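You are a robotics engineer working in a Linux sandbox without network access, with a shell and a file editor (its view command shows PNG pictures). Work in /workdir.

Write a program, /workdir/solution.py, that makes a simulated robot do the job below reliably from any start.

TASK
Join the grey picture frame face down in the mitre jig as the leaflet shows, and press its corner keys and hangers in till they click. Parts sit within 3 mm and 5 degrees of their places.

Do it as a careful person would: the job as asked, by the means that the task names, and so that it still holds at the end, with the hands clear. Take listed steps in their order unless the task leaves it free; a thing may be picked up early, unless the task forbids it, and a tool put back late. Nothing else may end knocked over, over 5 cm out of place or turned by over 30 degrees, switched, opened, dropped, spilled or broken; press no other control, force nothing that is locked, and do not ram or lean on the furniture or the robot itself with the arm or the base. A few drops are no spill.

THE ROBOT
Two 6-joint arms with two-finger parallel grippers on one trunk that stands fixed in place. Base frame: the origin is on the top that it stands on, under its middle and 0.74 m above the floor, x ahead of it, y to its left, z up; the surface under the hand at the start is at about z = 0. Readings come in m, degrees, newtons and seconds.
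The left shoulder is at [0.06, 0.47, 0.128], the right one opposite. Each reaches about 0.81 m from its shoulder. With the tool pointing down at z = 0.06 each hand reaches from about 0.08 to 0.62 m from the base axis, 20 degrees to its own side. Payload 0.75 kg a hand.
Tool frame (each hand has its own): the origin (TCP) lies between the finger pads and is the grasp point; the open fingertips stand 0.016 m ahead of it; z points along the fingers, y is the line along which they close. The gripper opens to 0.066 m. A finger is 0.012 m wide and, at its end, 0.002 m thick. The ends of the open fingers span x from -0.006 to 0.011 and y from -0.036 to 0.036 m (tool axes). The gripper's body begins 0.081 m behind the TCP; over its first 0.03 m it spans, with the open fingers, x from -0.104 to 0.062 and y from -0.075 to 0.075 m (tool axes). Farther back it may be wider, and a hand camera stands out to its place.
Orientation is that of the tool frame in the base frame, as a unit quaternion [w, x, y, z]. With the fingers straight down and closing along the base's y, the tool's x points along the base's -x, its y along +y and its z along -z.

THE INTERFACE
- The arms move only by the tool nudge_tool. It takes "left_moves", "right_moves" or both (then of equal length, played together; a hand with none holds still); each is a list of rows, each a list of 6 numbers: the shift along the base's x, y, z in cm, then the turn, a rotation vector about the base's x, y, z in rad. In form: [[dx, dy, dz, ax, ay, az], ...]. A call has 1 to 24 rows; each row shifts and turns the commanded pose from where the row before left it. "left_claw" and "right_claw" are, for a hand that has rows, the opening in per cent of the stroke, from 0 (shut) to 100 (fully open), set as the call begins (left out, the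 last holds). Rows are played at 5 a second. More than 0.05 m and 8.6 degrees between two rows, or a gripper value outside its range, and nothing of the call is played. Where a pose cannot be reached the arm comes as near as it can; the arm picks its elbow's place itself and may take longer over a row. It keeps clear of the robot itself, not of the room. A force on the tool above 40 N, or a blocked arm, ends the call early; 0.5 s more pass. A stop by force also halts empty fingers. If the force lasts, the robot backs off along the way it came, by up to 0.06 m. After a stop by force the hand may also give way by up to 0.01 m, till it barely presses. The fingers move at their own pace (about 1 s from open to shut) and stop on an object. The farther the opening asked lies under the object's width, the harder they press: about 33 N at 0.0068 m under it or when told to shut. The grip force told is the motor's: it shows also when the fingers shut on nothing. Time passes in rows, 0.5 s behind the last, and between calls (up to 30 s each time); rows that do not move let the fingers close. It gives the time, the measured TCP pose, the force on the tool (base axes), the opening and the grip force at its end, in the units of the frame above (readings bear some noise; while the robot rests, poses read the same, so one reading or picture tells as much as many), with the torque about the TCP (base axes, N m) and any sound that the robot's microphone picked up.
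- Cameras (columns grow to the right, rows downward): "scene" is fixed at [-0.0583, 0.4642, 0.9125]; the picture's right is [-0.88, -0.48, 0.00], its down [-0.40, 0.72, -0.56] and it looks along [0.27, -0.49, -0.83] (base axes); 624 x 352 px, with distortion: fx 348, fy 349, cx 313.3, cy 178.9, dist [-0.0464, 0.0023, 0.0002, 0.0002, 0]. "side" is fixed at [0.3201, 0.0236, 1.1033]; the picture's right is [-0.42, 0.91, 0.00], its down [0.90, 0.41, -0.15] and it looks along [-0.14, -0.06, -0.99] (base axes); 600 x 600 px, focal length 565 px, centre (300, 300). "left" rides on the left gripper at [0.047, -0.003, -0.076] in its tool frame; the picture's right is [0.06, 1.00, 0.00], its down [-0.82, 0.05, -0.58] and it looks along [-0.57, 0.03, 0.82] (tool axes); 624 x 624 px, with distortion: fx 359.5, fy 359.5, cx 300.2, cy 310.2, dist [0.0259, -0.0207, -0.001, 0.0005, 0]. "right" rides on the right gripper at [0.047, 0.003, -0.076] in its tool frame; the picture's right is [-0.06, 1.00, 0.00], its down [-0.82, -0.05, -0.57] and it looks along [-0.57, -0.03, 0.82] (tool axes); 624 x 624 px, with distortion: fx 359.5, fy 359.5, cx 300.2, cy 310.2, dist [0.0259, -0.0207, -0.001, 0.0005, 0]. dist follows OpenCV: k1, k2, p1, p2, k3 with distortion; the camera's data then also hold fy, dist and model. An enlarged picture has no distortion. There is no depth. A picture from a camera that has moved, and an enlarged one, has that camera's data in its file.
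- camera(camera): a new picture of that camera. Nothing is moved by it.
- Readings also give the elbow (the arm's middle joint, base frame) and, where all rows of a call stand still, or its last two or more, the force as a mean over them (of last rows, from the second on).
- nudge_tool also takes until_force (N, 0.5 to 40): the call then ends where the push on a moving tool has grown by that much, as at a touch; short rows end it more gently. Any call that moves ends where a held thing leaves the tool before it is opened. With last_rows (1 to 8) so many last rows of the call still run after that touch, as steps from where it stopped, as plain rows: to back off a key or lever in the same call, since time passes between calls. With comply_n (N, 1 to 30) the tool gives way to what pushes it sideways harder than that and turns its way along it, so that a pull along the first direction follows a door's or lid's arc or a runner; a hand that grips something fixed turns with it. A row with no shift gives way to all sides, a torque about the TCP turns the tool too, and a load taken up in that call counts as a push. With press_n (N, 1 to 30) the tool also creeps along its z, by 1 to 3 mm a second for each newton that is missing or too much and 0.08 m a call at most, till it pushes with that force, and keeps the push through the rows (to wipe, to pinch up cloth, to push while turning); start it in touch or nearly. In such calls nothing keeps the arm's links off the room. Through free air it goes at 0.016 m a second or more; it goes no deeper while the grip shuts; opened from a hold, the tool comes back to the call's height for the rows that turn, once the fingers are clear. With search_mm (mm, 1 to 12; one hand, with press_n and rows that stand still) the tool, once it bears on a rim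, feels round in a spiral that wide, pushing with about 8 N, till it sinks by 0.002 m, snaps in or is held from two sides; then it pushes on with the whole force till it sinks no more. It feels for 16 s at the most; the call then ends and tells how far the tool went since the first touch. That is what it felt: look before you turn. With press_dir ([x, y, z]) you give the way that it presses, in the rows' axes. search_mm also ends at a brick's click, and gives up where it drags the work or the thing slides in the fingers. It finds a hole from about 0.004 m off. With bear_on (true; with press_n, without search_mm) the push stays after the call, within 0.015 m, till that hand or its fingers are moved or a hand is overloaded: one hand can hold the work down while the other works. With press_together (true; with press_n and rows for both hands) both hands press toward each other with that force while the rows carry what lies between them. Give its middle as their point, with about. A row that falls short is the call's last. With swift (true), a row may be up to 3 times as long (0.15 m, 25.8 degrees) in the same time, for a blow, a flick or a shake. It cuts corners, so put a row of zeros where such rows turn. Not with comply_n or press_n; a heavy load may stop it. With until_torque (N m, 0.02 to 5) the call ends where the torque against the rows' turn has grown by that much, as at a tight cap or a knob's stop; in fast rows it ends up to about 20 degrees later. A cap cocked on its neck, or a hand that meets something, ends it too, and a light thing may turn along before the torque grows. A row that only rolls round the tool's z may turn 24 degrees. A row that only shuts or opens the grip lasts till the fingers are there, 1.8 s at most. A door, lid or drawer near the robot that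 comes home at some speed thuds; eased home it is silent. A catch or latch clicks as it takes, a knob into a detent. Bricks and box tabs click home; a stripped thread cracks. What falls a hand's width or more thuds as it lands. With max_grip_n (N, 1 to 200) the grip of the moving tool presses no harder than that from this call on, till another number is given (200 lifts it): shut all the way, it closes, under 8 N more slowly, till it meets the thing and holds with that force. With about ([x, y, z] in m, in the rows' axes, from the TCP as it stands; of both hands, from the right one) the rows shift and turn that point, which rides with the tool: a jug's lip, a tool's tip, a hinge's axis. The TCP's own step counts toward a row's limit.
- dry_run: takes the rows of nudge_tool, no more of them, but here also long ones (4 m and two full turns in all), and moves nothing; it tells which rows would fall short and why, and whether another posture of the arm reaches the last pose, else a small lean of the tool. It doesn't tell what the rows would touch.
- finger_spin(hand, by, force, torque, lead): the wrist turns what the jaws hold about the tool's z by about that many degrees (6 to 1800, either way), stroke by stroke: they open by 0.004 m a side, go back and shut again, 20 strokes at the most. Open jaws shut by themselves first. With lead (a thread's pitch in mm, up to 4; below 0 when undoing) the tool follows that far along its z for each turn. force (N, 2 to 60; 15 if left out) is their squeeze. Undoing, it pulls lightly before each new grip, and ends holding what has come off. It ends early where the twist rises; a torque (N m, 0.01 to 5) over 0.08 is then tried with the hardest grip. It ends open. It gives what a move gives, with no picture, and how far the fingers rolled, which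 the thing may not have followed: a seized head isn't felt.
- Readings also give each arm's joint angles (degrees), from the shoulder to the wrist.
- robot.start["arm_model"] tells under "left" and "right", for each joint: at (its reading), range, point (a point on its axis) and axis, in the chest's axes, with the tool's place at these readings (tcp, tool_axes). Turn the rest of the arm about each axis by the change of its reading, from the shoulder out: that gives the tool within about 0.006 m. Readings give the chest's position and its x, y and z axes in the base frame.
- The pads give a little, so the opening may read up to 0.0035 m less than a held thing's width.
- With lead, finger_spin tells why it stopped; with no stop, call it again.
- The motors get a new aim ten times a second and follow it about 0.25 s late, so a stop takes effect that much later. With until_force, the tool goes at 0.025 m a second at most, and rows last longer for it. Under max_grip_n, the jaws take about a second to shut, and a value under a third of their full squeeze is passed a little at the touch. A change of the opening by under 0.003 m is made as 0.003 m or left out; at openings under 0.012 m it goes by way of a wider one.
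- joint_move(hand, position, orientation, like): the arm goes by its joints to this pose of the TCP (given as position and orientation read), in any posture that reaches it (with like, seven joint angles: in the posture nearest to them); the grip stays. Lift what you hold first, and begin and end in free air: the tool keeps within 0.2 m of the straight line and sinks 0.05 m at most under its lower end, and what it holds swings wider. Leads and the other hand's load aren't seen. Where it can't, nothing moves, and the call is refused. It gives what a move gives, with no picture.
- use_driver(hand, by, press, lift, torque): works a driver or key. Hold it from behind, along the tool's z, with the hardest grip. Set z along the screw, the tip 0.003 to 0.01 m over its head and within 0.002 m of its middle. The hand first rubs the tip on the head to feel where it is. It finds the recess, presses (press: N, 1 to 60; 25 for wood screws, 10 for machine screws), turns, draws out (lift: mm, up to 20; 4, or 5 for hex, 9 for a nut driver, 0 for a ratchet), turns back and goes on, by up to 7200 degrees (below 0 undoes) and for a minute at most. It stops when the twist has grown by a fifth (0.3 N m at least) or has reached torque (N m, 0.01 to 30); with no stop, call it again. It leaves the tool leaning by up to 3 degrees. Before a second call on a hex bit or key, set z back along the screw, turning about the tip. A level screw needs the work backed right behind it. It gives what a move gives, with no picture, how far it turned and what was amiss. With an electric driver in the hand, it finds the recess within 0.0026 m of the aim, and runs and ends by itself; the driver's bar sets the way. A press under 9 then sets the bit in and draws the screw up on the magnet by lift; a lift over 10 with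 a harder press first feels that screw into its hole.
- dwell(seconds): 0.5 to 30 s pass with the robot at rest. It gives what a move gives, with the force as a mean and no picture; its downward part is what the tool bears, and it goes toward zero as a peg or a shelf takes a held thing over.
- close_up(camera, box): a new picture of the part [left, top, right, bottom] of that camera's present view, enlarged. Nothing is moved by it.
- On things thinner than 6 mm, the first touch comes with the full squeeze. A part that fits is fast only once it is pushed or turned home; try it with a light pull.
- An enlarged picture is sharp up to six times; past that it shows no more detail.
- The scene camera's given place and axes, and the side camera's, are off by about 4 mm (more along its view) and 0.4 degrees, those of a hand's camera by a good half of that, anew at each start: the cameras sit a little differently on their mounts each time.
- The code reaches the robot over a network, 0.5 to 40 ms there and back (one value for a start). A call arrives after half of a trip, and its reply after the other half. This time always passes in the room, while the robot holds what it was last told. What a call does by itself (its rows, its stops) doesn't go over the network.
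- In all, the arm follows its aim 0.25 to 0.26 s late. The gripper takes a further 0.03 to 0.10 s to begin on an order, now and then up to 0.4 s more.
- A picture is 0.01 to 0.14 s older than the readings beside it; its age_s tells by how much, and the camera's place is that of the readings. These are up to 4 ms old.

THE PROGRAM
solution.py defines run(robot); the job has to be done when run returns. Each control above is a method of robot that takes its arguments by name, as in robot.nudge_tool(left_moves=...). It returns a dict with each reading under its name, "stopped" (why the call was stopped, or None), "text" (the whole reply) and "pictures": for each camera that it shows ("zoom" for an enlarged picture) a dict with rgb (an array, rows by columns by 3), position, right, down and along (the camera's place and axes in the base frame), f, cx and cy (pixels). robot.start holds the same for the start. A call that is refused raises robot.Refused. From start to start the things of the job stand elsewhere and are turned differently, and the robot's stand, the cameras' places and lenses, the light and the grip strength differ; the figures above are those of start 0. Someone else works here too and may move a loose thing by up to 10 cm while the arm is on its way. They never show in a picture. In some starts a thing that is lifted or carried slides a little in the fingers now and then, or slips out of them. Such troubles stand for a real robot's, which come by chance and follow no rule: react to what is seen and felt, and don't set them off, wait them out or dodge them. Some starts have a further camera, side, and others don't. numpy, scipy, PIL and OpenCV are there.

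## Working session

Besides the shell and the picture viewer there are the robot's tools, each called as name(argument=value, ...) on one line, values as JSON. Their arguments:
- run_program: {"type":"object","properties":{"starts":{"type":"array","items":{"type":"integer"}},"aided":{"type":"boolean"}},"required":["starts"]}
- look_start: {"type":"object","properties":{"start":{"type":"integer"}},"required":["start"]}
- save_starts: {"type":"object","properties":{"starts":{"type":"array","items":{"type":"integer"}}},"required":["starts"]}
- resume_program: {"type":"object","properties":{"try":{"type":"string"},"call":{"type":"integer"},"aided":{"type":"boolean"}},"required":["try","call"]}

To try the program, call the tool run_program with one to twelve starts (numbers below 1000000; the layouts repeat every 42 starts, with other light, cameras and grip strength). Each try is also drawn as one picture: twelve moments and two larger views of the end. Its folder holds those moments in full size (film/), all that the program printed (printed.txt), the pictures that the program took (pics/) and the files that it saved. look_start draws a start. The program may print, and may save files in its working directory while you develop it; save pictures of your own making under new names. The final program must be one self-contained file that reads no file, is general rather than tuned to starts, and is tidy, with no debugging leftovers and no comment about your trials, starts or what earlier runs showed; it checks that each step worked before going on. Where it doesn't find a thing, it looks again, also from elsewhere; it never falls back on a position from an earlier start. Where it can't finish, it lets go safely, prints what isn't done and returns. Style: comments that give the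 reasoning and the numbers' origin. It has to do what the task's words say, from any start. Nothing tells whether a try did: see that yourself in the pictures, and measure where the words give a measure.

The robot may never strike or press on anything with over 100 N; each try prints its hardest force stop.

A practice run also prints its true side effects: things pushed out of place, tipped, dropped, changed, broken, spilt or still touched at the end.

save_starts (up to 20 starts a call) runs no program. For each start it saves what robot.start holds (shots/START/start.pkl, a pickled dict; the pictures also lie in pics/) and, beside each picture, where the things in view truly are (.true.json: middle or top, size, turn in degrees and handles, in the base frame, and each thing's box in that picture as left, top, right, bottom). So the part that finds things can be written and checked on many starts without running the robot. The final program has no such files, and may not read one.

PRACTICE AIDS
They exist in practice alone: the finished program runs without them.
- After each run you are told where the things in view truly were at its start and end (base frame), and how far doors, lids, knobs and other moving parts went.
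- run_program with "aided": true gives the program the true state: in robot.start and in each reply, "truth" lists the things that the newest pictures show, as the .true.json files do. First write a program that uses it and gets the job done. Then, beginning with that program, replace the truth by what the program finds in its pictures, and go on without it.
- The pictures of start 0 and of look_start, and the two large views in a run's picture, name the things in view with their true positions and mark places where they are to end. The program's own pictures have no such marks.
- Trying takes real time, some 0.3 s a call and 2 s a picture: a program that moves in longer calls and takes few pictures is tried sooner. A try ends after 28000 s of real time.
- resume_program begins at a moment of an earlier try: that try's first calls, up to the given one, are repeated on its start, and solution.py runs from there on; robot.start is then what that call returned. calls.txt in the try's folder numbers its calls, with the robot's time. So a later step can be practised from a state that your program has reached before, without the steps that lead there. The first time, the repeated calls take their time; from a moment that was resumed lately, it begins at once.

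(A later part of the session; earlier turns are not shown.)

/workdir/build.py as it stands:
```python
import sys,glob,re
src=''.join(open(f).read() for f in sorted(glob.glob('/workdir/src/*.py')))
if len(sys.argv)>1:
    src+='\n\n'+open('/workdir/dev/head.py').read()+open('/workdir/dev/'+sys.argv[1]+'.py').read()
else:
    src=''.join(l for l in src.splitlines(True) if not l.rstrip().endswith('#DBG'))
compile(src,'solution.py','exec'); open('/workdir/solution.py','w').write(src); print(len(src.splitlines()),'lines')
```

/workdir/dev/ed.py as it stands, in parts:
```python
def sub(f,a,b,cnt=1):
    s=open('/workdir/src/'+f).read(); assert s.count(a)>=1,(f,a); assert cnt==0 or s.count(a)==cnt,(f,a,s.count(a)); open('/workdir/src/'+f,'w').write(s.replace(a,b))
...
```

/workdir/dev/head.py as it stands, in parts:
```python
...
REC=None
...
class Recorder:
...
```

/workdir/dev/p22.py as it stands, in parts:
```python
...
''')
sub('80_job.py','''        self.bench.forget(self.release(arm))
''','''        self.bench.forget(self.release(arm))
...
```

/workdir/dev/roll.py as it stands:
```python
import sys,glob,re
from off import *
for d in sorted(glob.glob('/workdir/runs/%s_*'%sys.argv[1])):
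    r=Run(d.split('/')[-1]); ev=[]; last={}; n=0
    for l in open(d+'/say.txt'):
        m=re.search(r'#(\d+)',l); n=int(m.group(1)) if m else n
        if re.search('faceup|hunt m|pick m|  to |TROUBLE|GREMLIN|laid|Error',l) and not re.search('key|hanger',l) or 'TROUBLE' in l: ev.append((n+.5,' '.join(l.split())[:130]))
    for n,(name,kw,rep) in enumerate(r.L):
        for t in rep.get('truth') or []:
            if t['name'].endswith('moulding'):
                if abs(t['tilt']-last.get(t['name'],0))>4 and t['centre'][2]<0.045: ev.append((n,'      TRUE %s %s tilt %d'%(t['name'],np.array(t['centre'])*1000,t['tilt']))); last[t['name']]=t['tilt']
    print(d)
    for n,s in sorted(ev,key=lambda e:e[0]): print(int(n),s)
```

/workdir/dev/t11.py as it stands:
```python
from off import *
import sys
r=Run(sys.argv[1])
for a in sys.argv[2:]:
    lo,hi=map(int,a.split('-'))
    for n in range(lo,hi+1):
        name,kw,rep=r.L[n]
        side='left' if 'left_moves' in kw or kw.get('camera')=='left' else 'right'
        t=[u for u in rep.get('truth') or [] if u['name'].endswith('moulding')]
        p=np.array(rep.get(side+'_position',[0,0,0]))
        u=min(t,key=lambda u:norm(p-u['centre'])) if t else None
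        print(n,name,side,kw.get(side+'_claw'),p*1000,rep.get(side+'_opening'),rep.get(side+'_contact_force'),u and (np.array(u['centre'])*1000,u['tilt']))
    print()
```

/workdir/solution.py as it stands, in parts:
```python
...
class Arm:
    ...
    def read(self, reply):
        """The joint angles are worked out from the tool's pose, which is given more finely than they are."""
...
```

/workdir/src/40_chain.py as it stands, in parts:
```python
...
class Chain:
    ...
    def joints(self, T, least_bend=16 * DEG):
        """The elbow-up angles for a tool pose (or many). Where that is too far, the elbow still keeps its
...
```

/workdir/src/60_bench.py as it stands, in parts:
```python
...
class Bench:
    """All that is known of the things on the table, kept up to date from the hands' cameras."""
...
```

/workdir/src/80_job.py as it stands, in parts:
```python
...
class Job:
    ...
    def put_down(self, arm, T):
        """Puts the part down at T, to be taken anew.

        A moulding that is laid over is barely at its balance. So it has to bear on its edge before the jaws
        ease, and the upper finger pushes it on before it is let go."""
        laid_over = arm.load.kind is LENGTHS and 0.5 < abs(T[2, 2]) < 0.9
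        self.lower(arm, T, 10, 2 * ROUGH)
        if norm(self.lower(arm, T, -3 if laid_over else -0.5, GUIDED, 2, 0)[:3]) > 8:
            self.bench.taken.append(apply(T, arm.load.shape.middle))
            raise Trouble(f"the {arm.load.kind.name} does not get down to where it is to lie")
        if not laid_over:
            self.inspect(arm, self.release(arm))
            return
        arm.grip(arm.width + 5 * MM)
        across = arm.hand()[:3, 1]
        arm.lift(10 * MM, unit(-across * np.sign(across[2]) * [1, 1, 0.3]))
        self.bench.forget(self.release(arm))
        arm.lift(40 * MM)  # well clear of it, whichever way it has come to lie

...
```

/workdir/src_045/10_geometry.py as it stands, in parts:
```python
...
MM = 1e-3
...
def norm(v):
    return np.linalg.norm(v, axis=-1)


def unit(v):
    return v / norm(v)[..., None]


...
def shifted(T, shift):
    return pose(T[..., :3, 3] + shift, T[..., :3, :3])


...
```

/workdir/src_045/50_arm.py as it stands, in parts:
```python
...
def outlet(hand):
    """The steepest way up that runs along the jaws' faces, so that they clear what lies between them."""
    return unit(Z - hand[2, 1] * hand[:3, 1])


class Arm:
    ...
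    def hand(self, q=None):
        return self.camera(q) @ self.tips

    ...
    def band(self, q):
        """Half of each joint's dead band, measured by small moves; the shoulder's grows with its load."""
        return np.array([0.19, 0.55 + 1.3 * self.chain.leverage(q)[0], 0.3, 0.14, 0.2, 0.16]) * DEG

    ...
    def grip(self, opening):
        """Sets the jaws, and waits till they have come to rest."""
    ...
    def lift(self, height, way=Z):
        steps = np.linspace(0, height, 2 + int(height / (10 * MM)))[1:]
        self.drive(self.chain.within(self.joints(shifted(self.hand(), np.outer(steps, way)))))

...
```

```bash
cd /workdir; cp dev/final_045.py solution.py; cd dev; python roll.py 054 | grep -v faceup | cut -c1-120
```

```text
/workdir/runs/054_start1
18 pick moulding [306.5 428.2 15.2] cost 0.5 0 4 0
21 pick moulding [307.5 428.6 16.5] cost -0.5 0 4 0
35 GREMLIN moulding #35 [276.4 44.0 125.5]
35 TROUBLE let go on purpose
35 to drilled long moulding [367.2 71.8 34.0] [ 0.0 0.0 90.5] hand z [-0.0 -0.0 -1.0] x 0.0
48 laid [0.3 0.4 0.4]
52 pick moulding [314.1 367.7 16.0] cost 0.3 0 4 0
54 pick moulding [314.0 368.1 16.3] cost -0.7 0 4 0
62 to plain long moulding [215.3 70.1 34.0] [ 0.0 0.0 -89.5] hand z [-0.0 0.0 -1.0] x 0.0
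71 laid [1.6 0.1 0.5]
75 pick moulding [320.4 308.7 16.4] cost 0.3 0 4 0
77 pick moulding [321.6 307.3 16.3] cost -0.7 0 4 0
86 to drilled short moulding [291.5 176.0 34.0] [ -0.0 -0.0 -179.7] hand z [ 0.0 -0.0 -1.0] x 0.0
97 laid [ 0.2 -0.0 0.4]
101 pick moulding [357.8 503.6 16.6] cost 1.0 0 3 0
104 pick moulding [360.4 503.3 16.7] cost -0.0 0 3 0
112 to plain short moulding [292.6 -36.2 34.0] [0.0 0.0 0.4] hand z [ 0.3 -0.0 -1.0] x 0.3
123 laid [0.3 0.5 0.2]
/workdir/runs/054_start15
18 pick moulding [292.8 267.7 20.2] cost 1.9 0 26 0
21 pick moulding [293.3 273.3 15.4] cost 0.9 0 26 0
35 GREMLIN moulding #35 [335.9 269.3 140.5]
35 TROUBLE let go on purpose
35 to rest [293.1 -81.1 34.0] [ 0.0 0.0 90.0] hand z [ 0.0 -0.3 -1.0] x 0.3
37 TROUBLE the left arm was stopped in row 20 (left hand): the held thing left the tool; the commanded pose is now the m
37 hunt moulding [294.2 100.6 12.5] 1
39 hunt moulding [97.2 88.9 -0.4] 3
41 pick moulding [101.1 98.7 9.4] cost 1.6 1 17 0
45 pick moulding [102.8 95.7 7.8] cost 0.5 1 17 0
52 to drilled long moulding [369.4 -82.0 34.0] [ 0.0 0.0 89.4] hand z [-0.0 -0.3 -1.0] x -0.3
64 laid [ 0.4 -0.3 0.2]
68 pick moulding [303.6 205.2 15.8] cost 0.9 0 2 0
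71 pick moulding [303.3 204.8 16.4] cost -0.1 0 2 0
80 to plain long moulding [217.3 -80.4 34.0] [ -0.0 -0.0 -90.6] hand z [-0.0 -0.3 -1.0] x -0.3
93 laid [1.2 0.2 0.4]
97 pick moulding [309.8 153.3 15.6] cost 0.4 0 4 0
99 pick moulding [309.0 153.4 16.2] cost -0.6 0 4 0
113 GREMLIN moulding #113 [292.9 95.2 169.3]
113 TROUBLE let go on purpose
113 to rest [134.4 20.1 20.0] [ -0.0 -0.0 -90.0] hand z [ 0.0 0.0 -1.0] x 0.0
113 TROUBLE the moulding has slipped
117 to rest [134.4 20.1 20.0] [ -0.0 -0.0 -90.0] hand z [ 0.0 0.0 -1.0] x 0.0
122       TRUE drilled short moulding [130.0  33.0  14.0] tilt 90
125 TROUBLE the moulding is not where it was
125 pick moulding [136.5 12.5 -35.9] cost inf 0 0 0
125 TROUBLE no hand can take the moulding as it lies
125 hunt moulding [136.5 12.5 -35.9] 7
129 pick moulding [130.8 32.5 7.5] cost 12.9 1 53 0
134 pick moulding [132.8 36.5 10.8] cost 11.8 1 53 0
141 to rest [ 139.1 -180.1 24.0] [-35.2 35.2 -84.9] hand z [ 0.7 0.0 -0.7] x -0.0
144       TRUE drilled short moulding [ 129.0 -182.0   27.0] tilt 45
146       TRUE drilled short moulding [ 127.0 -180.0   17.0] tilt 40
148       TRUE drilled short moulding [ 121.0 -180.0   15.0] tilt 28
149       TRUE drilled short moulding [ 119.0 -180.0   15.0] tilt 22
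151       TRUE drilled short moulding [ 125.0 -180.0   10.0] tilt 0
152 hunt moulding [ 123.9 -178.7 12.7] 7
154 hunt moulding [288.1 332.2 18.1] 5
157 pick moulding [ 126.4 -180.7 8.8] cost 0.8 1 5 0
160 pick moulding [ 126.8 -180.8 9.1] cost -0.2 1 5 0
167 to drilled short moulding [293.7 23.6 34.0] [ 0.0 0.0 179.3] hand z [-0.0 0.0 -1.0] x 0.0
177 laid [0.5 0.2 0.3]
181 pick moulding [301.0 279.4 16.4] cost 5.6 0 5 0
184 pick moulding [301.0 280.0 16.3] cost 4.6 0 5 0
191 to rest [132.9 -20.6 20.0] [ 0.0 0.0 90.0] hand z [-0.0 -0.0 -1.0] x -0.0
199 pick moulding [133.7 -20.9 9.0] cost 0.3 1 4 0
203 pick moulding [133.1 -20.9 8.6] cost -0.7 1 4 0
210 to plain short moulding [ 290.9 -188.5 34.0] [ 0.0 0.0 -0.7] hand z [-0.0 0.0 -1.0] x 0.0
221 laid [0.5 0.2 0.5]
/workdir/runs/054_start22
18 pick moulding [313.8 292.1 17.0] cost 1.0 0 6 0
21 pick moulding [313.0 293.6 16.5] cost -0.0 0 6 0
35 GREMLIN moulding #35 [373.4 302.0 123.8]
35 TROUBLE let go on purpose
35 to rest [290.5 -27.8 34.0] [ 0.0 0.0 90.0] hand z [ 0.0 -0.3 -1.0] x 0.3
42       TRUE drilled long moulding [292.0 -23.0  41.0] tilt 69
45 TROUBLE the moulding is not where it was
45 hunt moulding [291.0 -26.7 22.9] 5
48 hunt moulding [315.8 172.5 16.6] 4
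50       TRUE drilled long moulding [316.0 539.0  10.0] tilt 180
51 hunt moulding [297.4 54.7 51.4] 2
53 hunt moulding [298.8 9.6 26.1] 1
56 hunt moulding [200.0 450.0 0.0] 0
58 hunt moulding [314.8 544.7 2.5] 1
63 pick moulding [304.0 534.8 -7.5] cost 39.6 0 89 0
66 pick moulding [312.4 540.1 7.9] cost 22.9 0 89 0
73 to rest [297.6 -28.8 25.0] [96.2 96.2 46.9] hand z [ 0.8 -0.0 -0.6] x -0.0
77       TRUE drilled long moulding [286.0 -25.0  44.0] tilt 127
79       TRUE drilled long moulding [294.0 -24.0  29.0] tilt 152
82       TRUE drilled long moulding [293.0 -25.0  24.0] tilt 180
85 hunt moulding [284.9 -29.5 31.3] 1
91 pick moulding [295.2 -23.5 21.3] cost 27.4 1 89 0
93 pick moulding [293.3 -25.7 21.4] cost 26.4 1 89 0
100 to rest [ 137.8 -129.0 11.0] [96.2 96.2 46.9] hand z [ 0.8 0.0 -0.6] x 0.0
105       TRUE drilled long moulding [ 127.0 -128.0   29.0] tilt 127
107       TRUE drilled long moulding [ 130.0 -126.0   17.0] tilt 139
109       TRUE drilled long moulding [ 127.0 -127.0   17.0] tilt 126
110       TRUE drilled long moulding [ 124.0 -127.0   17.0] tilt 118
112       TRUE drilled long moulding [ 112.0 -127.0   14.0] tilt 90
113 hunt moulding [ 127.9 -128.5 16.1] 1
117 hunt moulding [200.0 300.0 0.0] 0
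121 hunt moulding [278.4 400.5 33.2] 1
123 hunt moulding [380.0 450.0 0.0] 0
125 hunt moulding [380.0 300.0 0.0] 0
127 hunt moulding [ 92.3 -137.9 13.7] 1
138 pick moulding [ 114.1 -125.8 11.2] cost 10.9 1 58 0
140 pick moulding [ 112.9 -122.2 10.4] cost 9.9 1 58 0
147 to rest [296.9 -28.8 38.0] [35.2 35.2 84.9] hand z [ 0.7 -0.0 -0.7] x 0.0
150       TRUE drilled long moulding [286.0 -34.0  44.0] tilt 48
153       TRUE drilled long moulding [283.0 -34.0  31.0] tilt 41
155       TRUE drilled long moulding [276.0 -34.0  30.0] tilt 31
156       TRUE drilled long moulding [274.0 -34.0  29.0] tilt 25
158       TRUE drilled long moulding [267.0 -34.0  24.0] tilt 0
159 hunt moulding [280.3 -27.5 26.3] 1
161 pick moulding [266.5 -32.5 24.0] cost 0.7 1 4 0
163 pick moulding [266.7 -32.8 24.3] cost -0.3 1 4 0
171 to drilled long moulding [365.8 -28.6 34.0] [ 0.0 0.0 90.1] hand z [ 0.0 -0.0 -1.0] x 0.0
181 laid [ 0.4 -0.1 0.3]
185 hunt moulding [281.0 410.1 10.1] 2
189 pick moulding [362.6 226.7 16.2] cost 0.5 0 4 0
191 pick moulding [362.8 227.4 15.9] cost -0.5 0 4 0
198 to plain long moulding [213.7 -28.9 34.0] [ 0.0 0.0 -89.9] hand z [ 0.0 0.0 -1.0] x 0.0
208 laid [0.6 0.4 0.6]
212 pick moulding [315.2 172.7 16.1] cost 0.3 0 4 0
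214 pick moulding [315.1 172.7 16.0] cost -0.7 0 4 0
228 GREMLIN moulding #228 [242.9 64.5 130.6]
228 TROUBLE let go on purpose
228 to rest [289.7 -8.8 34.0] [ -0.0 -0.0 -90.0] hand z [ 0.0 0.0 -1.0] x 0.0
236       TRUE drilled short moulding [288.0  -8.0  28.0] tilt 90
239 TROUBLE the moulding is not where it was
239 hunt moulding [289.7 -8.0 22.2] 3
243 pick moulding [290.3 -7.6 25.4] cost 14.0 1 54 0
246 pick moulding [287.7 -8.3 26.2] cost 13.0 1 54 0
253 to rest [136.9 -89.1 24.0] [-35.2 35.2 -84.9] hand z [ 0.7 0.3 -0.7] x 0.2
258       TRUE drilled short moulding [128.0 -89.0  27.0] tilt 45
260       TRUE drilled short moulding [126.0 -88.0  16.0] tilt 36
262       TRUE drilled short moulding [118.0 -87.0  15.0] tilt 28
265       TRUE drilled short moulding [123.0 -87.0  10.0] tilt 0
266 hunt moulding [121.8 -89.0 10.7] 2
269 pick moulding [123.8 -85.9 9.2] cost 0.9 0 2 0
275 pick moulding [123.6 -86.3 10.0] cost -0.1 0 2 0
282 to drilled short moulding [289.8 77.2 34.0] [ -0.0 -0.0 -179.9] hand z [-0.3 -0.0 -1.0] x -0.3
294 laid [ 0.4 -0.1 0.2]
298 pick moulding [276.9 399.7 14.8] cost 5.4 0 7 0
301 pick moulding [276.3 399.7 16.2] cost 4.3 0 7 0
308 to rest [289.9 -48.9 34.0] [ 0.0 0.0 90.0] hand z [ 0.0 -0.3 -1.0] x -0.3
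316 pick moulding [289.7 -48.9 23.8] cost 1.4 1 15 0
319 pick moulding [289.7 -48.7 24.4] cost 0.4 1 15 0
326 to plain short moulding [ 290.1 -135.0 34.0] [0.0 0.0 0.1] hand z [ 0.0 0.0 -1.0] x 0.0
331       TRUE plain short moulding [ 289.0 -139.0   44.0] tilt 5
333       TRUE plain short moulding [ 289.0 -137.0   40.0] tilt 0
338 laid [1.3 1.2 0.5]
/workdir/runs/054_start29
0       TRUE plain short moulding [307.0 410.0  15.0] tilt 6
18 pick moulding [290.3 297.8 16.7] cost 1.1 0 6 0
21 pick moulding [289.4 300.4 16.7] cost 0.0 0 6 0
28 to drilled long moulding [370.2 -30.8 34.0] [ 0.0 0.0 90.0] hand z [ 0.0 -0.3 -1.0] x 0.3
37 laid [0.7 2.9 0.7]
41 pick moulding [370.2 -32.0 27.2] cost 1.4 1 3 0
45 pick moulding [292.1 239.9 15.6] cost 0.6 0 4 0
48 pick moulding [291.9 240.4 16.2] cost -0.4 0 4 0
57 to plain long moulding [219.1 -30.9 34.0] [ 0.0 0.0 -90.0] hand z [-0.0 0.0 -1.0] x 0.0
66 laid [ 1.4 -0.1 0.4]
70 pick moulding [292.9 180.4 15.8] cost 0.3 0 4 0
73 pick moulding [291.7 179.8 16.5] cost -0.7 0 4 0
87 GREMLIN moulding #87 [299.6 180.0 121.3]
87 TROUBLE let go on purpose
87 to rest [294.6 -11.5 34.0] [ -0.0 -0.0 -90.0] hand z [ 0.0 0.0 -1.0] x 0.0
91 TROUBLE the moulding does not get down to where it is to lie
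96 to rest [295.9 58.9 104.2] [ 48.9 61.1 -74.9] hand z [-0.0 0.0 -1.0] x -0.0
102       TRUE drilled short moulding [300.0  83.0  24.0] tilt 180
105 TROUBLE the moulding is not where it was
105 hunt moulding [293.5 68.1 100.1] 2
107 pick moulding [304.5 80.1 19.5] cost 28.3 0 88 0
109 pick moulding [304.0 78.3 21.2] cost 27.3 0 88 0
118 to rest [289.8 220.9 17.0] [124.5 -33.4 -16.3] hand z [-0.4 -0.7 -0.6] x 0.0
122       TRUE drilled short moulding [288.0 233.0  32.0] tilt 127
127       TRUE drilled short moulding [290.0 236.0  23.0] tilt 117
130       TRUE drilled short moulding [295.0 245.0  20.0] tilt 90
131 hunt moulding [296.2 230.2 22.9] 1
141 hunt moulding [297.8 242.4 18.3] 3
147 pick moulding [298.2 244.1 18.2] cost 23.0 0 58 0
151 pick moulding [298.5 241.9 18.6] cost 22.0 0 58 0
159 to rest [122.9 -12.2 14.0] [ 69.3 -69.3 -69.3] hand z [ 0.0 0.0 -1.0] x 0.0
169 pick moulding [132.5 -11.4 12.0] cost 12.7 0 58 0
171 pick moulding [132.5 -10.7 12.5] cost 11.7 0 58 0
179 to rest [292.8 181.0 30.0] [45.0 0.0 0.0] hand z [-0.0 -0.7 -0.7] x 0.0
183       TRUE drilled short moulding [286.0 193.0  32.0] tilt 47
186       TRUE drilled short moulding [287.0 194.0  22.0] tilt 36
189       TRUE drilled short moulding [287.0 203.0  21.0] tilt 28
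191       TRUE drilled short moulding [287.0 212.0  16.0] tilt 0
192 hunt moulding [292.2 196.0 18.6] 1
194 pick moulding [289.8 208.9 15.7] cost 0.3 0 4 0
196 pick moulding [290.2 209.1 15.6] cost -0.7 0 4 0
203 to drilled short moulding [292.8 74.0 34.0] [ -0.0 -0.0 -179.9] hand z [-0.0 -0.0 -1.0] x -0.0
214 laid [ 0.7 -0.0 0.4]
218 pick moulding [310.2 410.5 10.6] cost 5.6 0 4 0
221 pick moulding [310.5 408.6 13.6] cost 4.5 0 4 0
236 GREMLIN moulding #236 [312.4 249.1 161.3]
236 TROUBLE let go on purpose
236 to rest [133.0 -12.3 20.0] [ -0.0 -0.0 -90.0] hand z [-0.0 -0.0 -1.0] x -0.0
239       TRUE plain short moulding [130.0  -9.0  43.0] tilt 0
246 pick moulding [133.0 -11.0 9.4] cost 0.3 1 5 0
249 pick moulding [132.9 -11.1 10.3] cost -0.7 1 5 0
257 to plain short moulding [ 293.1 -138.2 34.0] [0.0 0.0 0.1] hand z [-0.0 -0.0 -1.0] x -0.0
268 laid [0.5 0.4 0.3]
/workdir/runs/054_start36
18 pick moulding [218.0 295.7 15.8] cost 1.0 0 6 0
21 pick moulding [218.0 295.6 16.7] cost -0.0 0 6 0
35 GREMLIN moulding #35 [362.0 62.8 129.2]
35 TROUBLE let go on purpose
35 to drilled long moulding [367.9 -30.5 34.0] [ 0.0 0.0 89.5] hand z [-0.0 -0.3 -1.0] x 0.3
47 laid [0.7 1.3 0.3]
51 pick moulding [329.9 239.4 19.1] cost 0.5 0 4 0
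54 pick moulding [330.6 242.3 16.3] cost -0.5 0 4 0
60 TROUBLE the left arm was stopped in row 5 (left hand): the held thing left the tool; the commanded pose is now the me
61 hunt moulding [330.8 242.3 10.0] 1
63 pick moulding [330.9 244.3 16.3] cost 0.5 0 4 0
65 pick moulding [330.5 243.5 16.2] cost -0.5 0 4 0
79 GREMLIN moulding #79 [356.9 112.2 138.9]
79 TROUBLE let go on purpose
79 to plain long moulding [217.1 -29.2 34.0] [ -0.0 -0.0 -90.7] hand z [-0.0 0.0 -1.0] x 0.0
92 laid [0.4 0.1 0.5]
96 pick moulding [331.6 182.7 15.9] cost 0.3 0 4 0
98 pick moulding [332.6 182.6 15.5] cost -0.7 0 4 0
105 to drilled short moulding [294.6 75.9 34.0] [ 0.0 0.0 179.3] hand z [ 0.0 -0.0 -1.0] x 0.0
115 laid [ 1.0 -0.0 0.8]
119 pick moulding [357.7 363.6 15.7] cost 5.3 0 3 0
122 pick moulding [357.8 363.4 15.0] cost 4.3 0 3 0
130 to rest [292.7 -50.0 34.0] [ -0.0 -0.0 -90.0] hand z [ 0.0 -0.3 -1.0] x 0.3
138 pick moulding [293.5 -50.5 24.3] cost 1.7 1 27 0
142 pick moulding [294.0 -50.1 23.1] cost 0.7 1 27 0
151 to plain short moulding [ 291.8 -136.3 34.0] [ 0.0 0.0 -0.7] hand z [-0.2 -0.0 -1.0] x -0.2
162 laid [1.3 0.6 0.4]
/workdir/runs/054_start8
18 pick moulding [296.9 319.4 15.2] cost 0.9 0 6 0
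21 pick moulding [296.9 320.4 15.7] cost -0.1 0 6 0
35 GREMLIN moulding #35 [324.8 101.5 159.5]
35 TROUBLE let go on purpose
35 to drilled long moulding [364.7 -26.4 34.0] [ 0.0 0.0 90.3] hand z [ 0.0 -0.3 -1.0] x 0.3
45 laid [ 5.3 -3.9 1.3]
45 TROUBLE the drilled long moulding does not go down in the jig
46 to rest [289.5 -27.5 34.0] [ 0.0 0.0 90.0] hand z [-0.0 -0.3 -1.0] x 0.3
52       TRUE drilled long moulding [312.0 -91.0  32.0] tilt 176
55 TROUBLE the moulding is not where it was
56 hunt moulding [289.1 -27.2 23.7] 2
59 hunt moulding [311.3 -93.2 39.3] 2
61 hunt moulding [309.6 -88.3 40.9] 1
63 hunt moulding [200.0 450.0 0.0] 0
67 hunt moulding [380.0 450.0 0.0] 0
69 hunt moulding [380.0 300.0 0.0] 0
71 hunt moulding [200.0 150.0 0.0] 0
73 hunt moulding [200.0 300.0 0.0] 0
75 hunt moulding [380.0 150.0 0.0] 0
77 hunt moulding [380.0 -0.0 0.0] 0
85 pick moulding [ 310.0 -101.3 23.2] cost 27.5 1 101 0
89 pick moulding [312.8 -94.9 28.5] cost 26.5 1 101 0
97 to rest [ 136.8 -127.3 11.0] [96.2 96.2 46.9] hand z [ 0.8 0.0 -0.6] x 0.0
103       TRUE drilled long moulding [ 128.0 -125.0   30.0] tilt 128
105       TRUE drilled long moulding [ 131.0 -124.0   17.0] tilt 139
107       TRUE drilled long moulding [ 129.0 -124.0   17.0] tilt 132
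108       TRUE drilled long moulding [ 138.0 -124.0   10.0] tilt 180
112 hunt moulding [ 125.5 -127.8 16.8] 1
115 pick moulding [ 136.7 -121.7 6.1] cost 23.7 1 88 0
118 pick moulding [ 137.2 -117.6 5.4] cost 22.7 1 88 0
125 to rest [296.4 -27.2 25.0] [96.2 96.2 46.9] hand z [ 0.8 -0.0 -0.6] x 0.0
130       TRUE drilled long moulding [285.0 -37.0  32.0] tilt 127
131       TRUE drilled long moulding [291.0 -36.0  31.0] tilt 142
133       TRUE drilled long moulding [283.0 -36.0  31.0] tilt 115
136       TRUE drilled long moulding [272.0 -36.0  28.0] tilt 90
137 hunt moulding [283.2 -26.3 31.0] 1
145 hunt moulding [270.5 -33.3 26.9] 3
150 pick moulding [269.3 -32.7 25.4] cost 12.8 1 58 0
152 pick moulding [270.4 -32.3 26.7] cost 11.8 1 58 0
160 to rest [121.6 -47.2 24.0] [ 35.2 -35.2 -84.9] hand z [-0.7 0.0 -0.7] x 0.0
165       TRUE drilled long moulding [131.0 -47.0  28.0] tilt 46
168       TRUE drilled long moulding [134.0 -47.0  16.0] tilt 35
173       TRUE drilled long moulding [150.0 -47.0  10.0] tilt 0
174 hunt moulding [134.7 -48.5 11.1] 1
176 pick moulding [148.9 -43.8 9.0] cost 2.8 1 5 1
179 pick moulding [148.8 -44.3 9.6] cost 1.8 1 5 1
186 to drilled long moulding [364.5 -26.8 34.0] [ 0.0 0.0 90.1] hand z [ 0.0 0.0 -1.0] x 0.0
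200 laid [ 0.2 -0.6 0.9]
204 pick moulding [290.6 259.4 16.6] cost 0.5 0 4 0
207 pick moulding [290.6 259.4 16.8] cost -0.5 0 4 0
221 GREMLIN moulding #221 [360.0 297.6 166.1]
221 TROUBLE let go on purpose
221 to rest [288.5 -7.0 34.0] [ -0.0 -0.0 -90.0] hand z [ 0.0 0.0 -1.0] x 0.0
228       TRUE plain long moulding [287.0  -8.0  42.0] tilt 82
231 TROUBLE the moulding is not where it was
231 hunt moulding [288.6 -7.4 23.8] 3
234 hunt moulding [285.7 -35.1 50.7] 2
236 hunt moulding [ 285.0 -150.7 55.0] 1
238 hunt moulding [380.0 450.0 0.0] 0
240       TRUE plain long moulding [321.0 503.0  10.0] tilt 180
246 pick moulding [319.4 511.1 0.1] cost 29.0 0 94 0
248 pick moulding [323.4 505.4 3.6] cost 23.6 0 94 0
255 to rest [296.3 -7.0 25.0] [96.2 96.2 46.9] hand z [ 0.8 0.0 -0.6] x -0.0
259       TRUE plain long moulding [288.0 -14.0  44.0] tilt 128
262       TRUE plain long moulding [294.0 -16.0  30.0] tilt 143
264       TRUE plain long moulding [291.0 -16.0  31.0] tilt 136
265       TRUE plain long moulding [304.0 -16.0  24.0] tilt 180
268 hunt moulding [286.2 -8.4 31.8] 2
279 pick moulding [304.0 -12.8 21.2] cost 27.6 1 89 0
282 pick moulding [302.1 -15.2 20.7] cost 26.6 1 89 0
290 to rest [ 136.6 -127.5 11.0] [96.2 96.2 46.9] hand z [ 0.8 -0.0 -0.6] x 0.0
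296       TRUE plain long moulding [ 126.0 -126.0   29.0] tilt 128
300       TRUE plain long moulding [ 123.0 -126.0   17.0] tilt 119
303       TRUE plain long moulding [ 108.0 -126.0   14.0] tilt 90
304 hunt moulding [ 125.1 -128.6 15.8] 2
308 pick moulding [ 105.7 -123.1 10.9] cost 10.8 1 58 0
310 pick moulding [ 107.7 -120.0 9.9] cost 9.8 1 58 0
317 to rest [295.5 -27.2 38.0] [35.2 35.2 84.9] hand z [ 0.7 -0.0 -0.7] x 0.0
320       TRUE plain long moulding [288.0 -32.0  43.0] tilt 47
323       TRUE plain long moulding [287.0 -32.0  31.0] tilt 41
325       TRUE plain long moulding [281.0 -32.0  29.0] tilt 27
326       TRUE plain long moulding [279.0 -32.0  28.0] tilt 20
328       TRUE plain long moulding [274.0 -32.0  24.0] tilt 0
329 hunt moulding [280.5 -25.2 28.4] 2
331 pick moulding [272.9 -28.9 23.0] cost 0.7 1 5 0
333 pick moulding [273.0 -29.2 23.5] cost -0.3 1 5 0
340 to plain long moulding [212.4 -27.4 34.0] [ 0.0 0.0 -89.9] hand z [-0.0 0.0 -1.0] x -0.0
351 laid [ 1.2 -0.3 0.5]
355 pick moulding [229.2 192.5 15.7] cost 0.3 0 4 0
359 pick moulding [229.1 192.3 16.5] cost -0.7 0 4 0
366 to drilled short moulding [288.1 78.8 34.0] [ -0.0 -0.0 -179.9] hand z [ 0.0 -0.0 -1.0] x 0.0
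376 laid [0.7 0.3 0.2]
380 pick moulding [277.9 405.5 14.4] cost 5.4 0 3 0
383 pick moulding [277.7 400.0 16.1] cost 4.4 0 3 0
390 to rest [288.4 -47.3 34.0] [ -0.0 -0.0 -90.0] hand z [-0.0 -0.3 -1.0] x 0.3
398 pick moulding [288.5 -47.7 24.3] cost 1.7 1 26 0
402 pick moulding [288.5 -47.1 24.3] cost 0.7 1 26 0
410 to plain short moulding [ 288.7 -133.3 34.0] [0.0 0.0 0.1] hand z [-0.3 0.0 -1.0] x 0.3
423 laid [0.2 0.1 0.4]
```

```bash
cd /workdir; cmp solution.py dev/final_045.py && echo same; cd dev; python t11.py 054_start22 78-85 106-112; python t11.py 054_start8 104-110 261-267
```

```text
same
78 nudge_tool left None [276.4 -36.9  39.9] 0.0272 [0.5, -3.1, 5.2] (array([286.0, -24.0,  31.0]), 127)
79 nudge_tool left 48.78787878787878 [278.2 -36.4  42.7] 0.0325 [1.3, -1.9, 1.0] (array([294.0, -24.0,  29.0]), 152)
80 nudge_tool left None [278.2 -36.4  42.7] 0.0325 [1.2, -0.9, 1.3] (array([294.0, -24.0,  29.0]), 152)
81 nudge_tool left None [271.7 -36.8  42.2] 0.0328 [2.3, -3.5, 4.9] (array([287.0, -25.0,  29.0]), 154)
82 nudge_tool left 57.878787878787875 [273.1 -36.8  44.2] 0.0373 [-0.2, -1.6, 1.5] (array([293.0, -25.0,  24.0]), 180)
83 nudge_tool left None [273.1 -36.8  44.2] 0.0374 [0.7, -1.4, 1.7] (array([293.0, -25.0,  24.0]), 180)
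84 nudge_tool left None [242.6 -38.4  65.6] 0.0378 [1.8, -9.1, -6.6] (array([293.0, -25.0,  24.0]), 180)
85 nudge_tool left None [242.7 -36.8 103.9] 0.0378 [0.9, 1.1, -7.9] (array([293.0, -25.0,  24.0]), 180)

106 nudge_tool right None [ 118.4 -125.0   25.5] 0.0272 [-0.1, -8.5, 6.4] (array([ 127.0, -127.0,   17.0]), 127)
107 nudge_tool right 48.78787878787878 [ 119.5 -124.5   26.6] 0.0314 [-1.2, -7.4, 9.0] (array([ 130.0, -126.0,   17.0]), 139)
108 nudge_tool right None [ 119.5 -124.5   26.6] 0.0313 [-1.7, -8.1, 10.4] (array([ 130.0, -126.0,   17.0]), 139)
109 nudge_tool right None [ 115.6 -124.3   26.6] 0.0312 [8.3, -8.7, 7.4] (array([ 127.0, -127.0,   17.0]), 126)
110 nudge_tool right 57.878787878787875 [ 116.6 -124.2   28.1] 0.036 [6.5, -8.5, 13.2] (array([ 124.0, -127.0,   17.0]), 118)
111 nudge_tool right None [ 116.6 -124.2   28.2] 0.036 [6.5, -8.0, 13.1] (array([ 124.0, -127.0,   17.0]), 118)
112 nudge_tool right None [  86.2 -124.9   47.5] 0.0382 [1.4, -0.9, -8.9] (array([ 112.0, -127.0,   14.0]), 90)

104 nudge_tool right None [ 117.6 -107.8   23.7] 0.0274 [-0.4, 1.0, 6.4] (array([ 127.0, -124.0,   17.0]), 128)
105 nudge_tool right 49.090909090909086 [ 118.3 -107.7   25.1] 0.0318 [-1.7, 3.7, 9.1] (array([ 131.0, -124.0,   17.0]), 139)
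106 nudge_tool right None [ 118.3 -107.7   25.1] 0.0318 [-1.4, 4.1, 9.4] (array([ 131.0, -124.0,   17.0]), 139)
107 nudge_tool right None [ 114.2 -108.3   25.2] 0.0322 [7.7, -11.6, 8.9] (array([ 129.0, -124.0,   17.0]), 132)
108 nudge_tool right 58.18181818181819 [ 114.9 -107.8   26.7] 0.0359 [7.7, -11.3, 11.6] (array([ 138.0, -124.0,   10.0]), 180)
109 nudge_tool right None [ 115.0 -107.8   26.7] 0.0363 [7.9, -8.0, 11.9] (array([ 138.0, -124.0,   10.0]), 180)
110 nudge_tool right None [ 115.0 -107.8   26.8] 0.0363 [8.3, -6.7, 10.6] (array([ 138.0, -124.0,   10.0]), 180)

261 nudge_tool left None [280.8 -19.1  31.9] 0.0274 [-2.5, -1.9, 6.7] (array([288.0, -15.0,  32.0]), 128)
262 nudge_tool left 49.090909090909086 [282.9 -19.7  33.7] 0.0318 [-0.9, -6.8, 7.6] (array([294.0, -16.0,  30.0]), 143)
263 nudge_tool left None [282.9 -19.7  33.7] 0.0318 [-0.4, -6.2, 6.5] (array([294.0, -16.0,  30.0]), 143)
264 nudge_tool left None [277.9 -19.7  34.0] 0.0326 [2.1, -3.5, 7.0] (array([291.0, -16.0,  31.0]), 136)
265 nudge_tool left 58.18181818181819 [279.3 -19.7  35.6] 0.0374 [3.1, -2.0, 9.0] (array([304.0, -16.0,  24.0]), 180)
266 nudge_tool left None [279.3 -19.7  35.6] 0.0374 [3.0, -1.0, 8.0] (array([304.0, -16.0,  24.0]), 180)
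267 nudge_tool left None [249.4 -23.0  56.6] 0.0389 [0.6, -9.8, -6.8] (array([304.0, -16.0,  24.0]), 180)
```

```bash
cd /workdir; cat > dev/e_top.py <<'E'
# practice only: from a moment at which a laid-over moulding bears on its edge, tries the letting go
def run(robot):
    robot=Recorder(robot); b=Bench(robot); arm=min(b.arms,key=lambda a:a.opening); w=arm.opening
    arm.slack=np.sign(arm.joints(shifted(arm.hand(),-5*MM*Z))-arm.q)*arm.band(arm.q)
    def tell(s):
        p=arm.hand()[:3,3]; u=min((u for u in REC.truth if u['name'].endswith('moulding')),key=lambda u:norm(p-u['centre']))
        print(s,p/MM,'%.1f'%(arm.opening/MM),arm.force,np.array(u['centre'])/MM,u['tilt'])
    tell('start')
    arm.grip(w+3.5*MM); tell('eased')
    across=arm.hand()[:3,1]
    arm.lift(17*MM,unit(-across*np.sign(across[2])*[1,1,0.3])); tell('pushed')
    arm.grip(w+11*MM); tell('open')
    arm.lift(35*MM,outlet(arm.hand())); tell('out')
E
python build.py e_top
```

```text
2201 lines
```

resume_program(try="054_start22", call=78, aided=true)

```text
start 22: the program ran to its end; ended at 232 s after 6 calls; force stops 0; side effects: none; picture: runs/055_start22/film.png
truly, at the start (base frame, m): plain long moulding middle [0.363, 0.226, 0.016], turned -1.0 degrees; plain short moulding middle [0.278, 0.399, 0.015], turned -131.0 degrees; drilled long moulding middle [0.314, 0.292, 0.016], turned 1.0 degrees; drilled short moulding middle [0.316, 0.172, 0.016], turned 1.0 degrees; corner key middle [0.243, -0.424, 0.012], turned 107.0 degrees; corner key middle [0.197, -0.228, 0.012], turned 179.0 degrees; corner key middle [0.318, -0.252, 0.017], turned -90.0 degrees; corner key middle [0.41, -0.306, 0.015], turned 171.0 degrees; bridge hanger middle [0.392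, -0.217, 0.011], turned -27.0 degrees; bridge hanger middle [0.422, -0.424, 0.009], turned 103.0 degrees; mitre jig middle [0.29, -0.03, 0.014], turned -90.0 degrees; joining leaflet middle [0.576, -0.041, 0.133], turned -93.0 degrees; moulding board middle [0.314, 0.262, 0.003], turned -89.0 degrees; fittings board middle [0.31, -0.31, 0.009], turned -90.0 degrees
truly, at the end (base frame, m): plain long moulding middle [0.363, 0.226, 0.016], turned -1.0 degrees; plain short moulding middle [0.278, 0.399, 0.015], turned -131.0 degrees; drilled long moulding middle [0.29, -0.025, 0.024], turned 91.0 degrees; drilled short moulding middle [0.316, 0.172, 0.016], turned 1.0 degrees; corner key middle [0.243, -0.424, 0.012], turned 107.0 degrees; corner key middle [0.197, -0.228, 0.012], turned 179.0 degrees; corner key middle [0.318, -0.252, 0.017], turned -90.0 degrees; corner key middle [0.41, -0.306, 0.015], turned 171.0 degrees; bridge hanger middle [0.392, -0.217, 0.011], turned -27.0 degrees; bridge hanger middle [0.422, -0.424, 0.009], turned 103.0 degrees; mitre jig middle [0.29, -0.03, 0.014], turned -90.0 degrees; fittings board middle [0.31, -0.31, 0.009], turned -90.0 degrees; moulding board middle [0.314, 0.262, 0.003], turned -89.0 degrees; joining leaflet middle [0.576, -0.041, 0.133], turned -93.0 degrees; lantern plinth middle [0.599, -0.525, 0.012], turned -101.0 degrees; mailer leaflet middle [0.299, 0.305, -0.172], turned -90.0 degrees
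start [289.2 -34.2  30.3] 27.2 [ 0.1 -2.9  4.7] [286.0 -24.0  31.0] 127
eased [291.5 -33.9  33.5] 31.8 [ 1.4 -1.7  1.9] [294.0 -24.0  30.0] 151
pushed [279.4 -34.6  33.9] 31.7 [2.5 2.0 7.5] [282.0 -25.0  30.0] 149
open [280.5 -34.4  35.2] 38.3 [ 0.4 -1.9  1.5] [290.0 -25.0  24.0] 180
out [248.2 -34.0  52.2] 38.6 [ 1.0 -1.2 -7.0] [290.0 -25.0  24.0] 180
```

resume_program(try="054_start8", call=104, aided=true)

```text
start 8: the program ran to its end; ended at 276 s after 7 calls; force stops 0; side effects: none; picture: runs/056_start8/film.png
truly, at the start (base frame, m): plain long moulding middle [0.293, 0.257, 0.016], turned -6.0 degrees; plain short moulding middle [0.28, 0.398, 0.016], turned -174.0 degrees; drilled long moulding middle [0.3, 0.317, 0.016], turned -6.0 degrees; drilled short moulding middle [0.232, 0.19, 0.016], turned -10.0 degrees; corner key middle [0.443, -0.397, 0.012], turned 61.0 degrees; corner key middle [0.298, -0.325, 0.016], turned 112.0 degrees; corner key middle [0.337, -0.256, 0.017], turned -96.0 degrees; corner key middle [0.288, -0.432, 0.009], turned -33.0 degrees; bridge hanger middle [0.221, -0.379, 0.011], turned -1.0 degrees; bridge hanger middle [0.395, -0.325, 0.011], turned 1.0 degrees; mitre jig middle [0.29, -0.03, 0.014], turned -90.0 degrees; fittings board middle [0.323, -0.312, 0.009], turned -96.0 degrees; joining leaflet middle [0.579, -0.052, 0.133], turned -89.0 degrees; moulding board middle [0.296, 0.287, 0.003], turned -96.0 degrees; lantern plinth middle [0.587, -0.489, 0.012], turned -89.0 degrees
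truly, at the end (base frame, m): plain long moulding middle [0.293, 0.257, 0.016], turned -6.0 degrees; plain short moulding middle [0.28, 0.397, 0.016], turned -174.0 degrees; drilled long moulding middle [0.11, -0.124, 0.014], turned 91.0 degrees; drilled short moulding middle [0.232, 0.19, 0.016], turned -10.0 degrees; corner key middle [0.443, -0.397, 0.012], turned 61.0 degrees; corner key middle [0.298, -0.325, 0.016], turned 112.0 degrees; corner key middle [0.337, -0.256, 0.017], turned -96.0 degrees; corner key middle [0.288, -0.432, 0.009], turned -33.0 degrees; bridge hanger middle [0.221, -0.379, 0.011], turned -1.0 degrees; bridge hanger middle [0.395, -0.325, 0.011], turned 1.0 degrees; mitre jig middle [0.29, -0.03, 0.014], turned -90.0 degrees; moulding board middle [0.296, 0.287, 0.003], turned -96.0 degrees; fittings board middle [0.323, -0.312, 0.009], turned -96.0 degrees
start [ 130.4 -104.1   14.7] 27.4 [-0.6  1.3  7.4] [ 127.0 -124.0   17.0] 128
eased [ 130.9 -103.7   15.3] 30.0 [-2.7  3.7  7.2] [ 129.0 -124.0   17.0] 133
pushed [ 123.3 -104.1   14.9] 28.9 [12.2 -8.6 12.2] [ 122.0 -124.0   17.0] 122
open [ 124.6 -104.1   17.5] 35.5 [10.4 -9.2 18.5] [ 121.0 -124.0   17.0] 119
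out [  90.0 -107.2   32.9] 38.9 [ 2.6 -2.7 -7.8] [ 110.0 -124.0   14.0] 90
```

```bash
cd /workdir; cp dev/final_045.py solution.py
```

```text
(no output)
```

```bash
cd /workdir/dev; cat > p25.py <<'E'
from ed import *
f='80_job.py'
sub(f,'arm.grip(arm.width + 5 * MM)','arm.grip(arm.width + 3.5 * MM)')
sub(f,'arm.lift(10 * MM, unit(-across','arm.lift(16 * MM, unit(-across')
E
python p25.py; cd ..; python build.py; awk 'length>120' solution.py | wc -l; grep -n "say(\|DBG\|debug\|truth\|open(" solution.py | head; python -m pyflakes solution.py 2>&1 | head; cp solution.py dev/final_057.py; rm -rf src_057; cp -r src src_057; diff dev/final_045.py solution.py; sed -n 1,30p solution.py
```

```text
2098 lines
0
1679:        # The first corrections were large, so the pictures are gone through again from nearer the truth.
python3.13: No module named pyflakes
555,556c555,557
<         """A cost for postures near a limit or a straight wrist, infinite at them, and for a stretched arm,
<         whose elbow turns small errors of the aim into large ones of height."""
---
>         """A cost for postures near a limit or a straight wrist, infinite at them; for a stretched arm, whose
>         elbow turns small errors of the aim into large ones of height; and for a forearm near the camera
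>         pole, which the robot stops some 45 mm from its axis."""
559a561,562
>         pole = norm(np.linspace(*self.links(q)[1:], 9)[..., :2]).min(0)
>         cost += np.clip((75 * MM - pole) / (3 * MM), 0, 20)
1045c1048,1049
<     """Which moulding of that length lies at T, by its holes; None if they aren't all plain to see."""
---
>     """The mouldings of that length that may lie at T: one if its holes are all plain to see, both if it
>     plainly shows its face, which has no holes, and otherwise none."""
1047c1051,1052
<     points = apply(T, drilled.holes[:, None] + np.outer([0, -8, 8], X * MM))
---
>     face = unit(inv(T)[:3, 3] - shape.middle)[2] < -0.45
>     points = apply(T, drilled.holes[:, None] + (np.outer([0, -8, 8], X) - 20 * Z * face) * MM)
1050,1052c1055,1059
<     if in_sight(view, points.reshape(-1, 3), covers) and dark[:2].all() and dark[2] == dark[3]:
<         return drilled if dark[2] else plain
<     return None
---
>     if not in_sight(view, points.reshape(-1, 3), covers):
>         return []
>     if face:
>         return [] if dark.any() else [drilled, plain]
>     return [drilled if dark[2] else plain] if dark[:2].all() and dark[2] == dark[3] else []
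1096c1103
<                ((4, 4, 4), (1.5, 1.5, 3)), tumbles=(90 * X, -90 * X))
---
>                ((4, 4, 4), (1.5, 1.5, 3)), tumbles=(180 * X, 90 * X, -90 * X))
1225c1232
<         rivals, most = [], 40 if fallen and kind is not LENGTHS else 2 + 2 * len(kind.attitudes) + 2 * fallen
---
>         rivals, most = [], 40 if fallen and kind is not LENGTHS else 2 + 2 * len(kind.attitudes) + 4 * fallen
1246,1247c1253,1260
<         """Well-fitting mouldings that show their holes, whichever way up they lie."""
<         things = [Thing(LENGTHS, shape, T) for shape, T in hole_guesses(view, free)[:12]]
---
>         """Well-fitting mouldings that show their holes or their face, whichever way up they lie.
> 
>         One that was glimpsed from above is tried with its back and its face changed round as well."""
>         hints = [hint for hint in self.hints if hint.kind is LENGTHS and hint.promise > 1.4
>                  and sample(free, view.project(apply(inv(view.pose), hint.middle))[None, None]).all()]
>         glimpsed = [(hint.shape, hint.T @ turn) for hint in hints[-2:]
>                     for turn in (np.eye(4), pose(-20 * MM * Z, about(Y, np.pi)))]
>         things = [Thing(LENGTHS, shape, T) for shape, T in hole_guesses(view, free)[:12] + glimpsed]
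1331,1332c1344,1345
<             other = identify(view, part.shape, fit.T, covers) not in (None, part.shape)
<             possible = seated or fit.score > 0.64 and not other
---
>             shapes = identify(view, part.shape, fit.T, covers)
>             possible = seated or fit.score > 0.64 and (part.shape in shapes or not shapes)
1353,1354c1366,1370
<             shape = identify(view, part.shape, fit.T, self.covers(view)) if kind is LENGTHS else part.shape
<             sure = (shape and fit.score > 0.55 and fit.share > 0.7 and not part.tiny(view)
---
>             shapes = identify(view, part.shape, fit.T, self.covers(view)) if kind is LENGTHS else [part.shape]
>             if len(shapes) > 1:  # a moulding that hides its holes is taken for the one that is missing
>                 shapes = [shape for shape in shapes if fit.score > 0.65 and fit.share > 0.85
>                           and all(shape is not other.shape for other in self.parts)]
>             sure = (shapes and fit.score > 0.55 and fit.share > 0.7 and not part.tiny(view)
1363,1364c1379,1380
<                 part.shape = shape
<                 self.parts = [other for other in self.parts if kind is not LENGTHS or other.shape is not shape] + [part]
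---
>                 part.shape = shapes[0]
>                 self.parts = [p for p in self.parts if kind is not LENGTHS or p.shape is not part.shape] + [part]
1449c1465,1466
< # A moulding on its edge is taken by its faces and laid 45 degrees over, as far as the hand clears the table.
---
> # A moulding is righted by quarter turns, each begun as far as the hand clears the table: one that lies face up
> # is taken by its edges and laid 52 degrees over, one on its edge by its faces and laid 45 degrees over.
1453,1454c1470,1472
<                                 for x in (0, -20, 20) for y, roll in ((-3, 90), (1, -90))], (-15, 0, 15)),
<                      about(X, np.radians([45, -45, 90, -90]))),
---
>                                 for x in (0, -20, 20) for y, roll in ((-3, 90), (1, -90))], (-15, 0, 15))
>                      + holds(28, [placed(x, 0, -7) @ rolled(180) for x in (0, -20, 20)], (-15, 0, 15)),
>                      about(X, np.radians([45, -45, 90, -90, 128, 180]))),
1493c1511
<     spots = apply(bench.jig.T, np.multiply(box(range(-160, 81, 40), range(-340, 341, 40), [0]), MM))
---
>     spots = apply(bench.jig.T, np.multiply([(0, 0, 0), *box(range(-160, 81, 40), range(-340, 341, 40), [0])], MM))
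1500,1502c1518,1525
<         level = np.ptp(heights, axis=1) < 0.5 * MM
<         R = about(Z, yaw * DEG) @ R
<         yield from pose(spots[level] + np.outer(heights[level, 0] - corners[:, 2].min(), Z) - R @ shape.middle, R)
---
>         level, R = np.ptp(heights, axis=1) < 2 * MM, about(Z, yaw * DEG) @ R
>         yield from pose(spots[level] + np.outer(heights[level].mean(1) - corners[:, 2].min(), Z) - R @ shape.middle, R)
> 
> 
> def toppled(shape, places):
>     """How a moulding lies once it is let go at these places: where it is laid over, it ends its quarter turn."""
>     roll = np.arctan2(places[:, 2, 1], places[:, 2, 2])
>     return places @ pose(shape.middle, about(X, np.fix(roll / (89 * DEG)) * 90 * DEG - roll)) @ pose(-shape.middle)
1509,1510d1531
<     RELAY = 4  # the cost of one more pick and place
< 
1516a1538,1539
>         rolling = self.rolling = rescue and kind is LENGTHS
>         # The efforts to put the part down at each place, and to take it up again.
1517a1541
>         taking = self.efforts(self.relief, toppled(shape, self.places), NARROW) if rolling else table
1521c1545,1548
<         table[:, len(goals):] += norm(self.places[len(goals):, :2, 3] - bench.jig.T[:2, 3])[:, None] / 0.4
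---
>         # Parts are best put down seldom, and near the jig, where the arms are best known; above all one that
>         # is to be rolled. These are the cost of one more pick and place, and the distance that costs one.
>         relay, self.range = (8, 0.1) if rolling else (4, 0.4)
>         table[:, len(goals):] += norm(self.places[len(goals):, :2, 3] - bench.jig.T[:2, 3])[:, None] / self.range
1528c1555
<             self.left = np.minimum(self.left, (table + self.onward[:, None]).min((0, 2)) + self.RELAY)
---
>             self.left = np.minimum(self.left, (taking + self.onward[:, None]).min((0, 2)) + relay)
1562,1564c1589,1593
<         cost = effort(bench, self.relief, places @ inv(load.T), arm.width + NARROW, strict=False)[side]
<         cost += np.r_[np.minimum(self.left, 30), np.full(len(hanging), 40)]
<         cost += norm(places[:, :2, 3] - bench.jig.T[:2, 3]) / 0.4
---
>         # Under a moulding that is laid over, the lower finger may open against the table.
>         opening = arm.width + NARROW * (not self.rolling)
>         cost = effort(bench, self.relief, places @ inv(load.T), opening, strict=False)[side]
>         cost += np.r_[np.minimum(self.left, 50), np.full(len(hanging), 60)]
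>         cost += norm(places[:, :2, 3] - bench.jig.T[:2, 3]) / self.range
1667c1696
<         """Looks at a place from above. A moulding that has fallen on its edge shows its holes only to one side."""
---
>         """Looks at a place from above. Which way round a moulding lies on its edge shows only from the side."""
1880c1909,1913
<         """Puts the part down at T, to be taken anew."""
---
>         """Puts the part down at T, to be taken anew.
> 
>         A moulding that is laid over is barely at its balance. So it has to bear on its edge before the jaws
>         ease, and the upper finger pushes it on before it is let go."""
>         laid_over = arm.load.kind is LENGTHS and 0.5 < abs(T[2, 2]) < 0.9
1882c1915
<         if norm(self.lower(arm, T, -0.5, GUIDED, 2, 0)[:3]) > 8:
---
>         if norm(self.lower(arm, T, -3 if laid_over else -0.5, GUIDED, 2, 0)[:3]) > 8:
1885c1918
<         if arm.load.kind is not LENGTHS or not 0.5 < T[2, 2] < 0.9:
---
>         if not laid_over:
1888,1889c1921
<         # Laid over, a moulding is barely past its balance, so the upper finger pushes it on before it is let go.
<         arm.grip(arm.width + 5 * MM)
---
>         arm.grip(arm.width + 3.5 * MM)
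1891c1923
<         arm.lift(10 * MM, unit(-across * np.sign(across[2]) * [1, 1, 0.3]))
---
>         arm.lift(16 * MM, unit(-across * np.sign(across[2]) * [1, 1, 0.3]))
1892a1925
>         arm.lift(40 * MM)  # well clear of it, whichever way it has come to lie
"""Joins the picture frame in the mitre jig and presses in its four corner keys and two hangers.

The arms truly lie millimetres and degrees from their readings, while a pin has under a millimetre of play.
So everything is measured in the hands' cameras, by fitting models of the things to the pictures' edges: the
jig and the two boards correct the arms, and a held part is seen in the same picture as the place it goes to.

The job is a loop. It takes the leaflet's first open step one move further (pick and place, or press), checks
the move by eye, by the jaws' opening and by the click, and after any setback goes on from what it then sees.
"""

import itertools

import cv2
import numpy as np
from scipy.linalg import block_diag
from scipy.spatial import ConvexHull
from scipy.spatial.transform import Rotation

MM = 1e-3
DEG = np.pi / 180
X, Y, Z = np.eye(3)


class Trouble(Exception):
    """A step did not work; the job looks again and takes it up from what it finds."""


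# ----------------------------------------------------------------------------- rigid motions
# A pose is a 4 x 4 matrix. A small change of it is (shift, rotation vector) in its own frame.
```

```bash
cd /workdir; python - <<'E'
import ast,re,collections
s=open('solution.py').read(); t=ast.parse(s)
words=collections.Counter(re.findall(r'[A-Za-z_]\w*',s))
names=[n.name for n in ast.walk(t) if isinstance(n,(ast.FunctionDef,ast.ClassDef))]+[a.name for n in ast.walk(t) if isinstance(n,(ast.Import,ast.ImportFrom)) for a in n.names]+[x.id for n in t.body if isinstance(n,ast.Assign) for x in ast.walk(n) if isinstance(x,ast.Name)]
print([n for n in set(names) if words[n]<2])
E
cmp solution.py dev/final_057.py && echo ready
```

```text
['numpy']
ready
```

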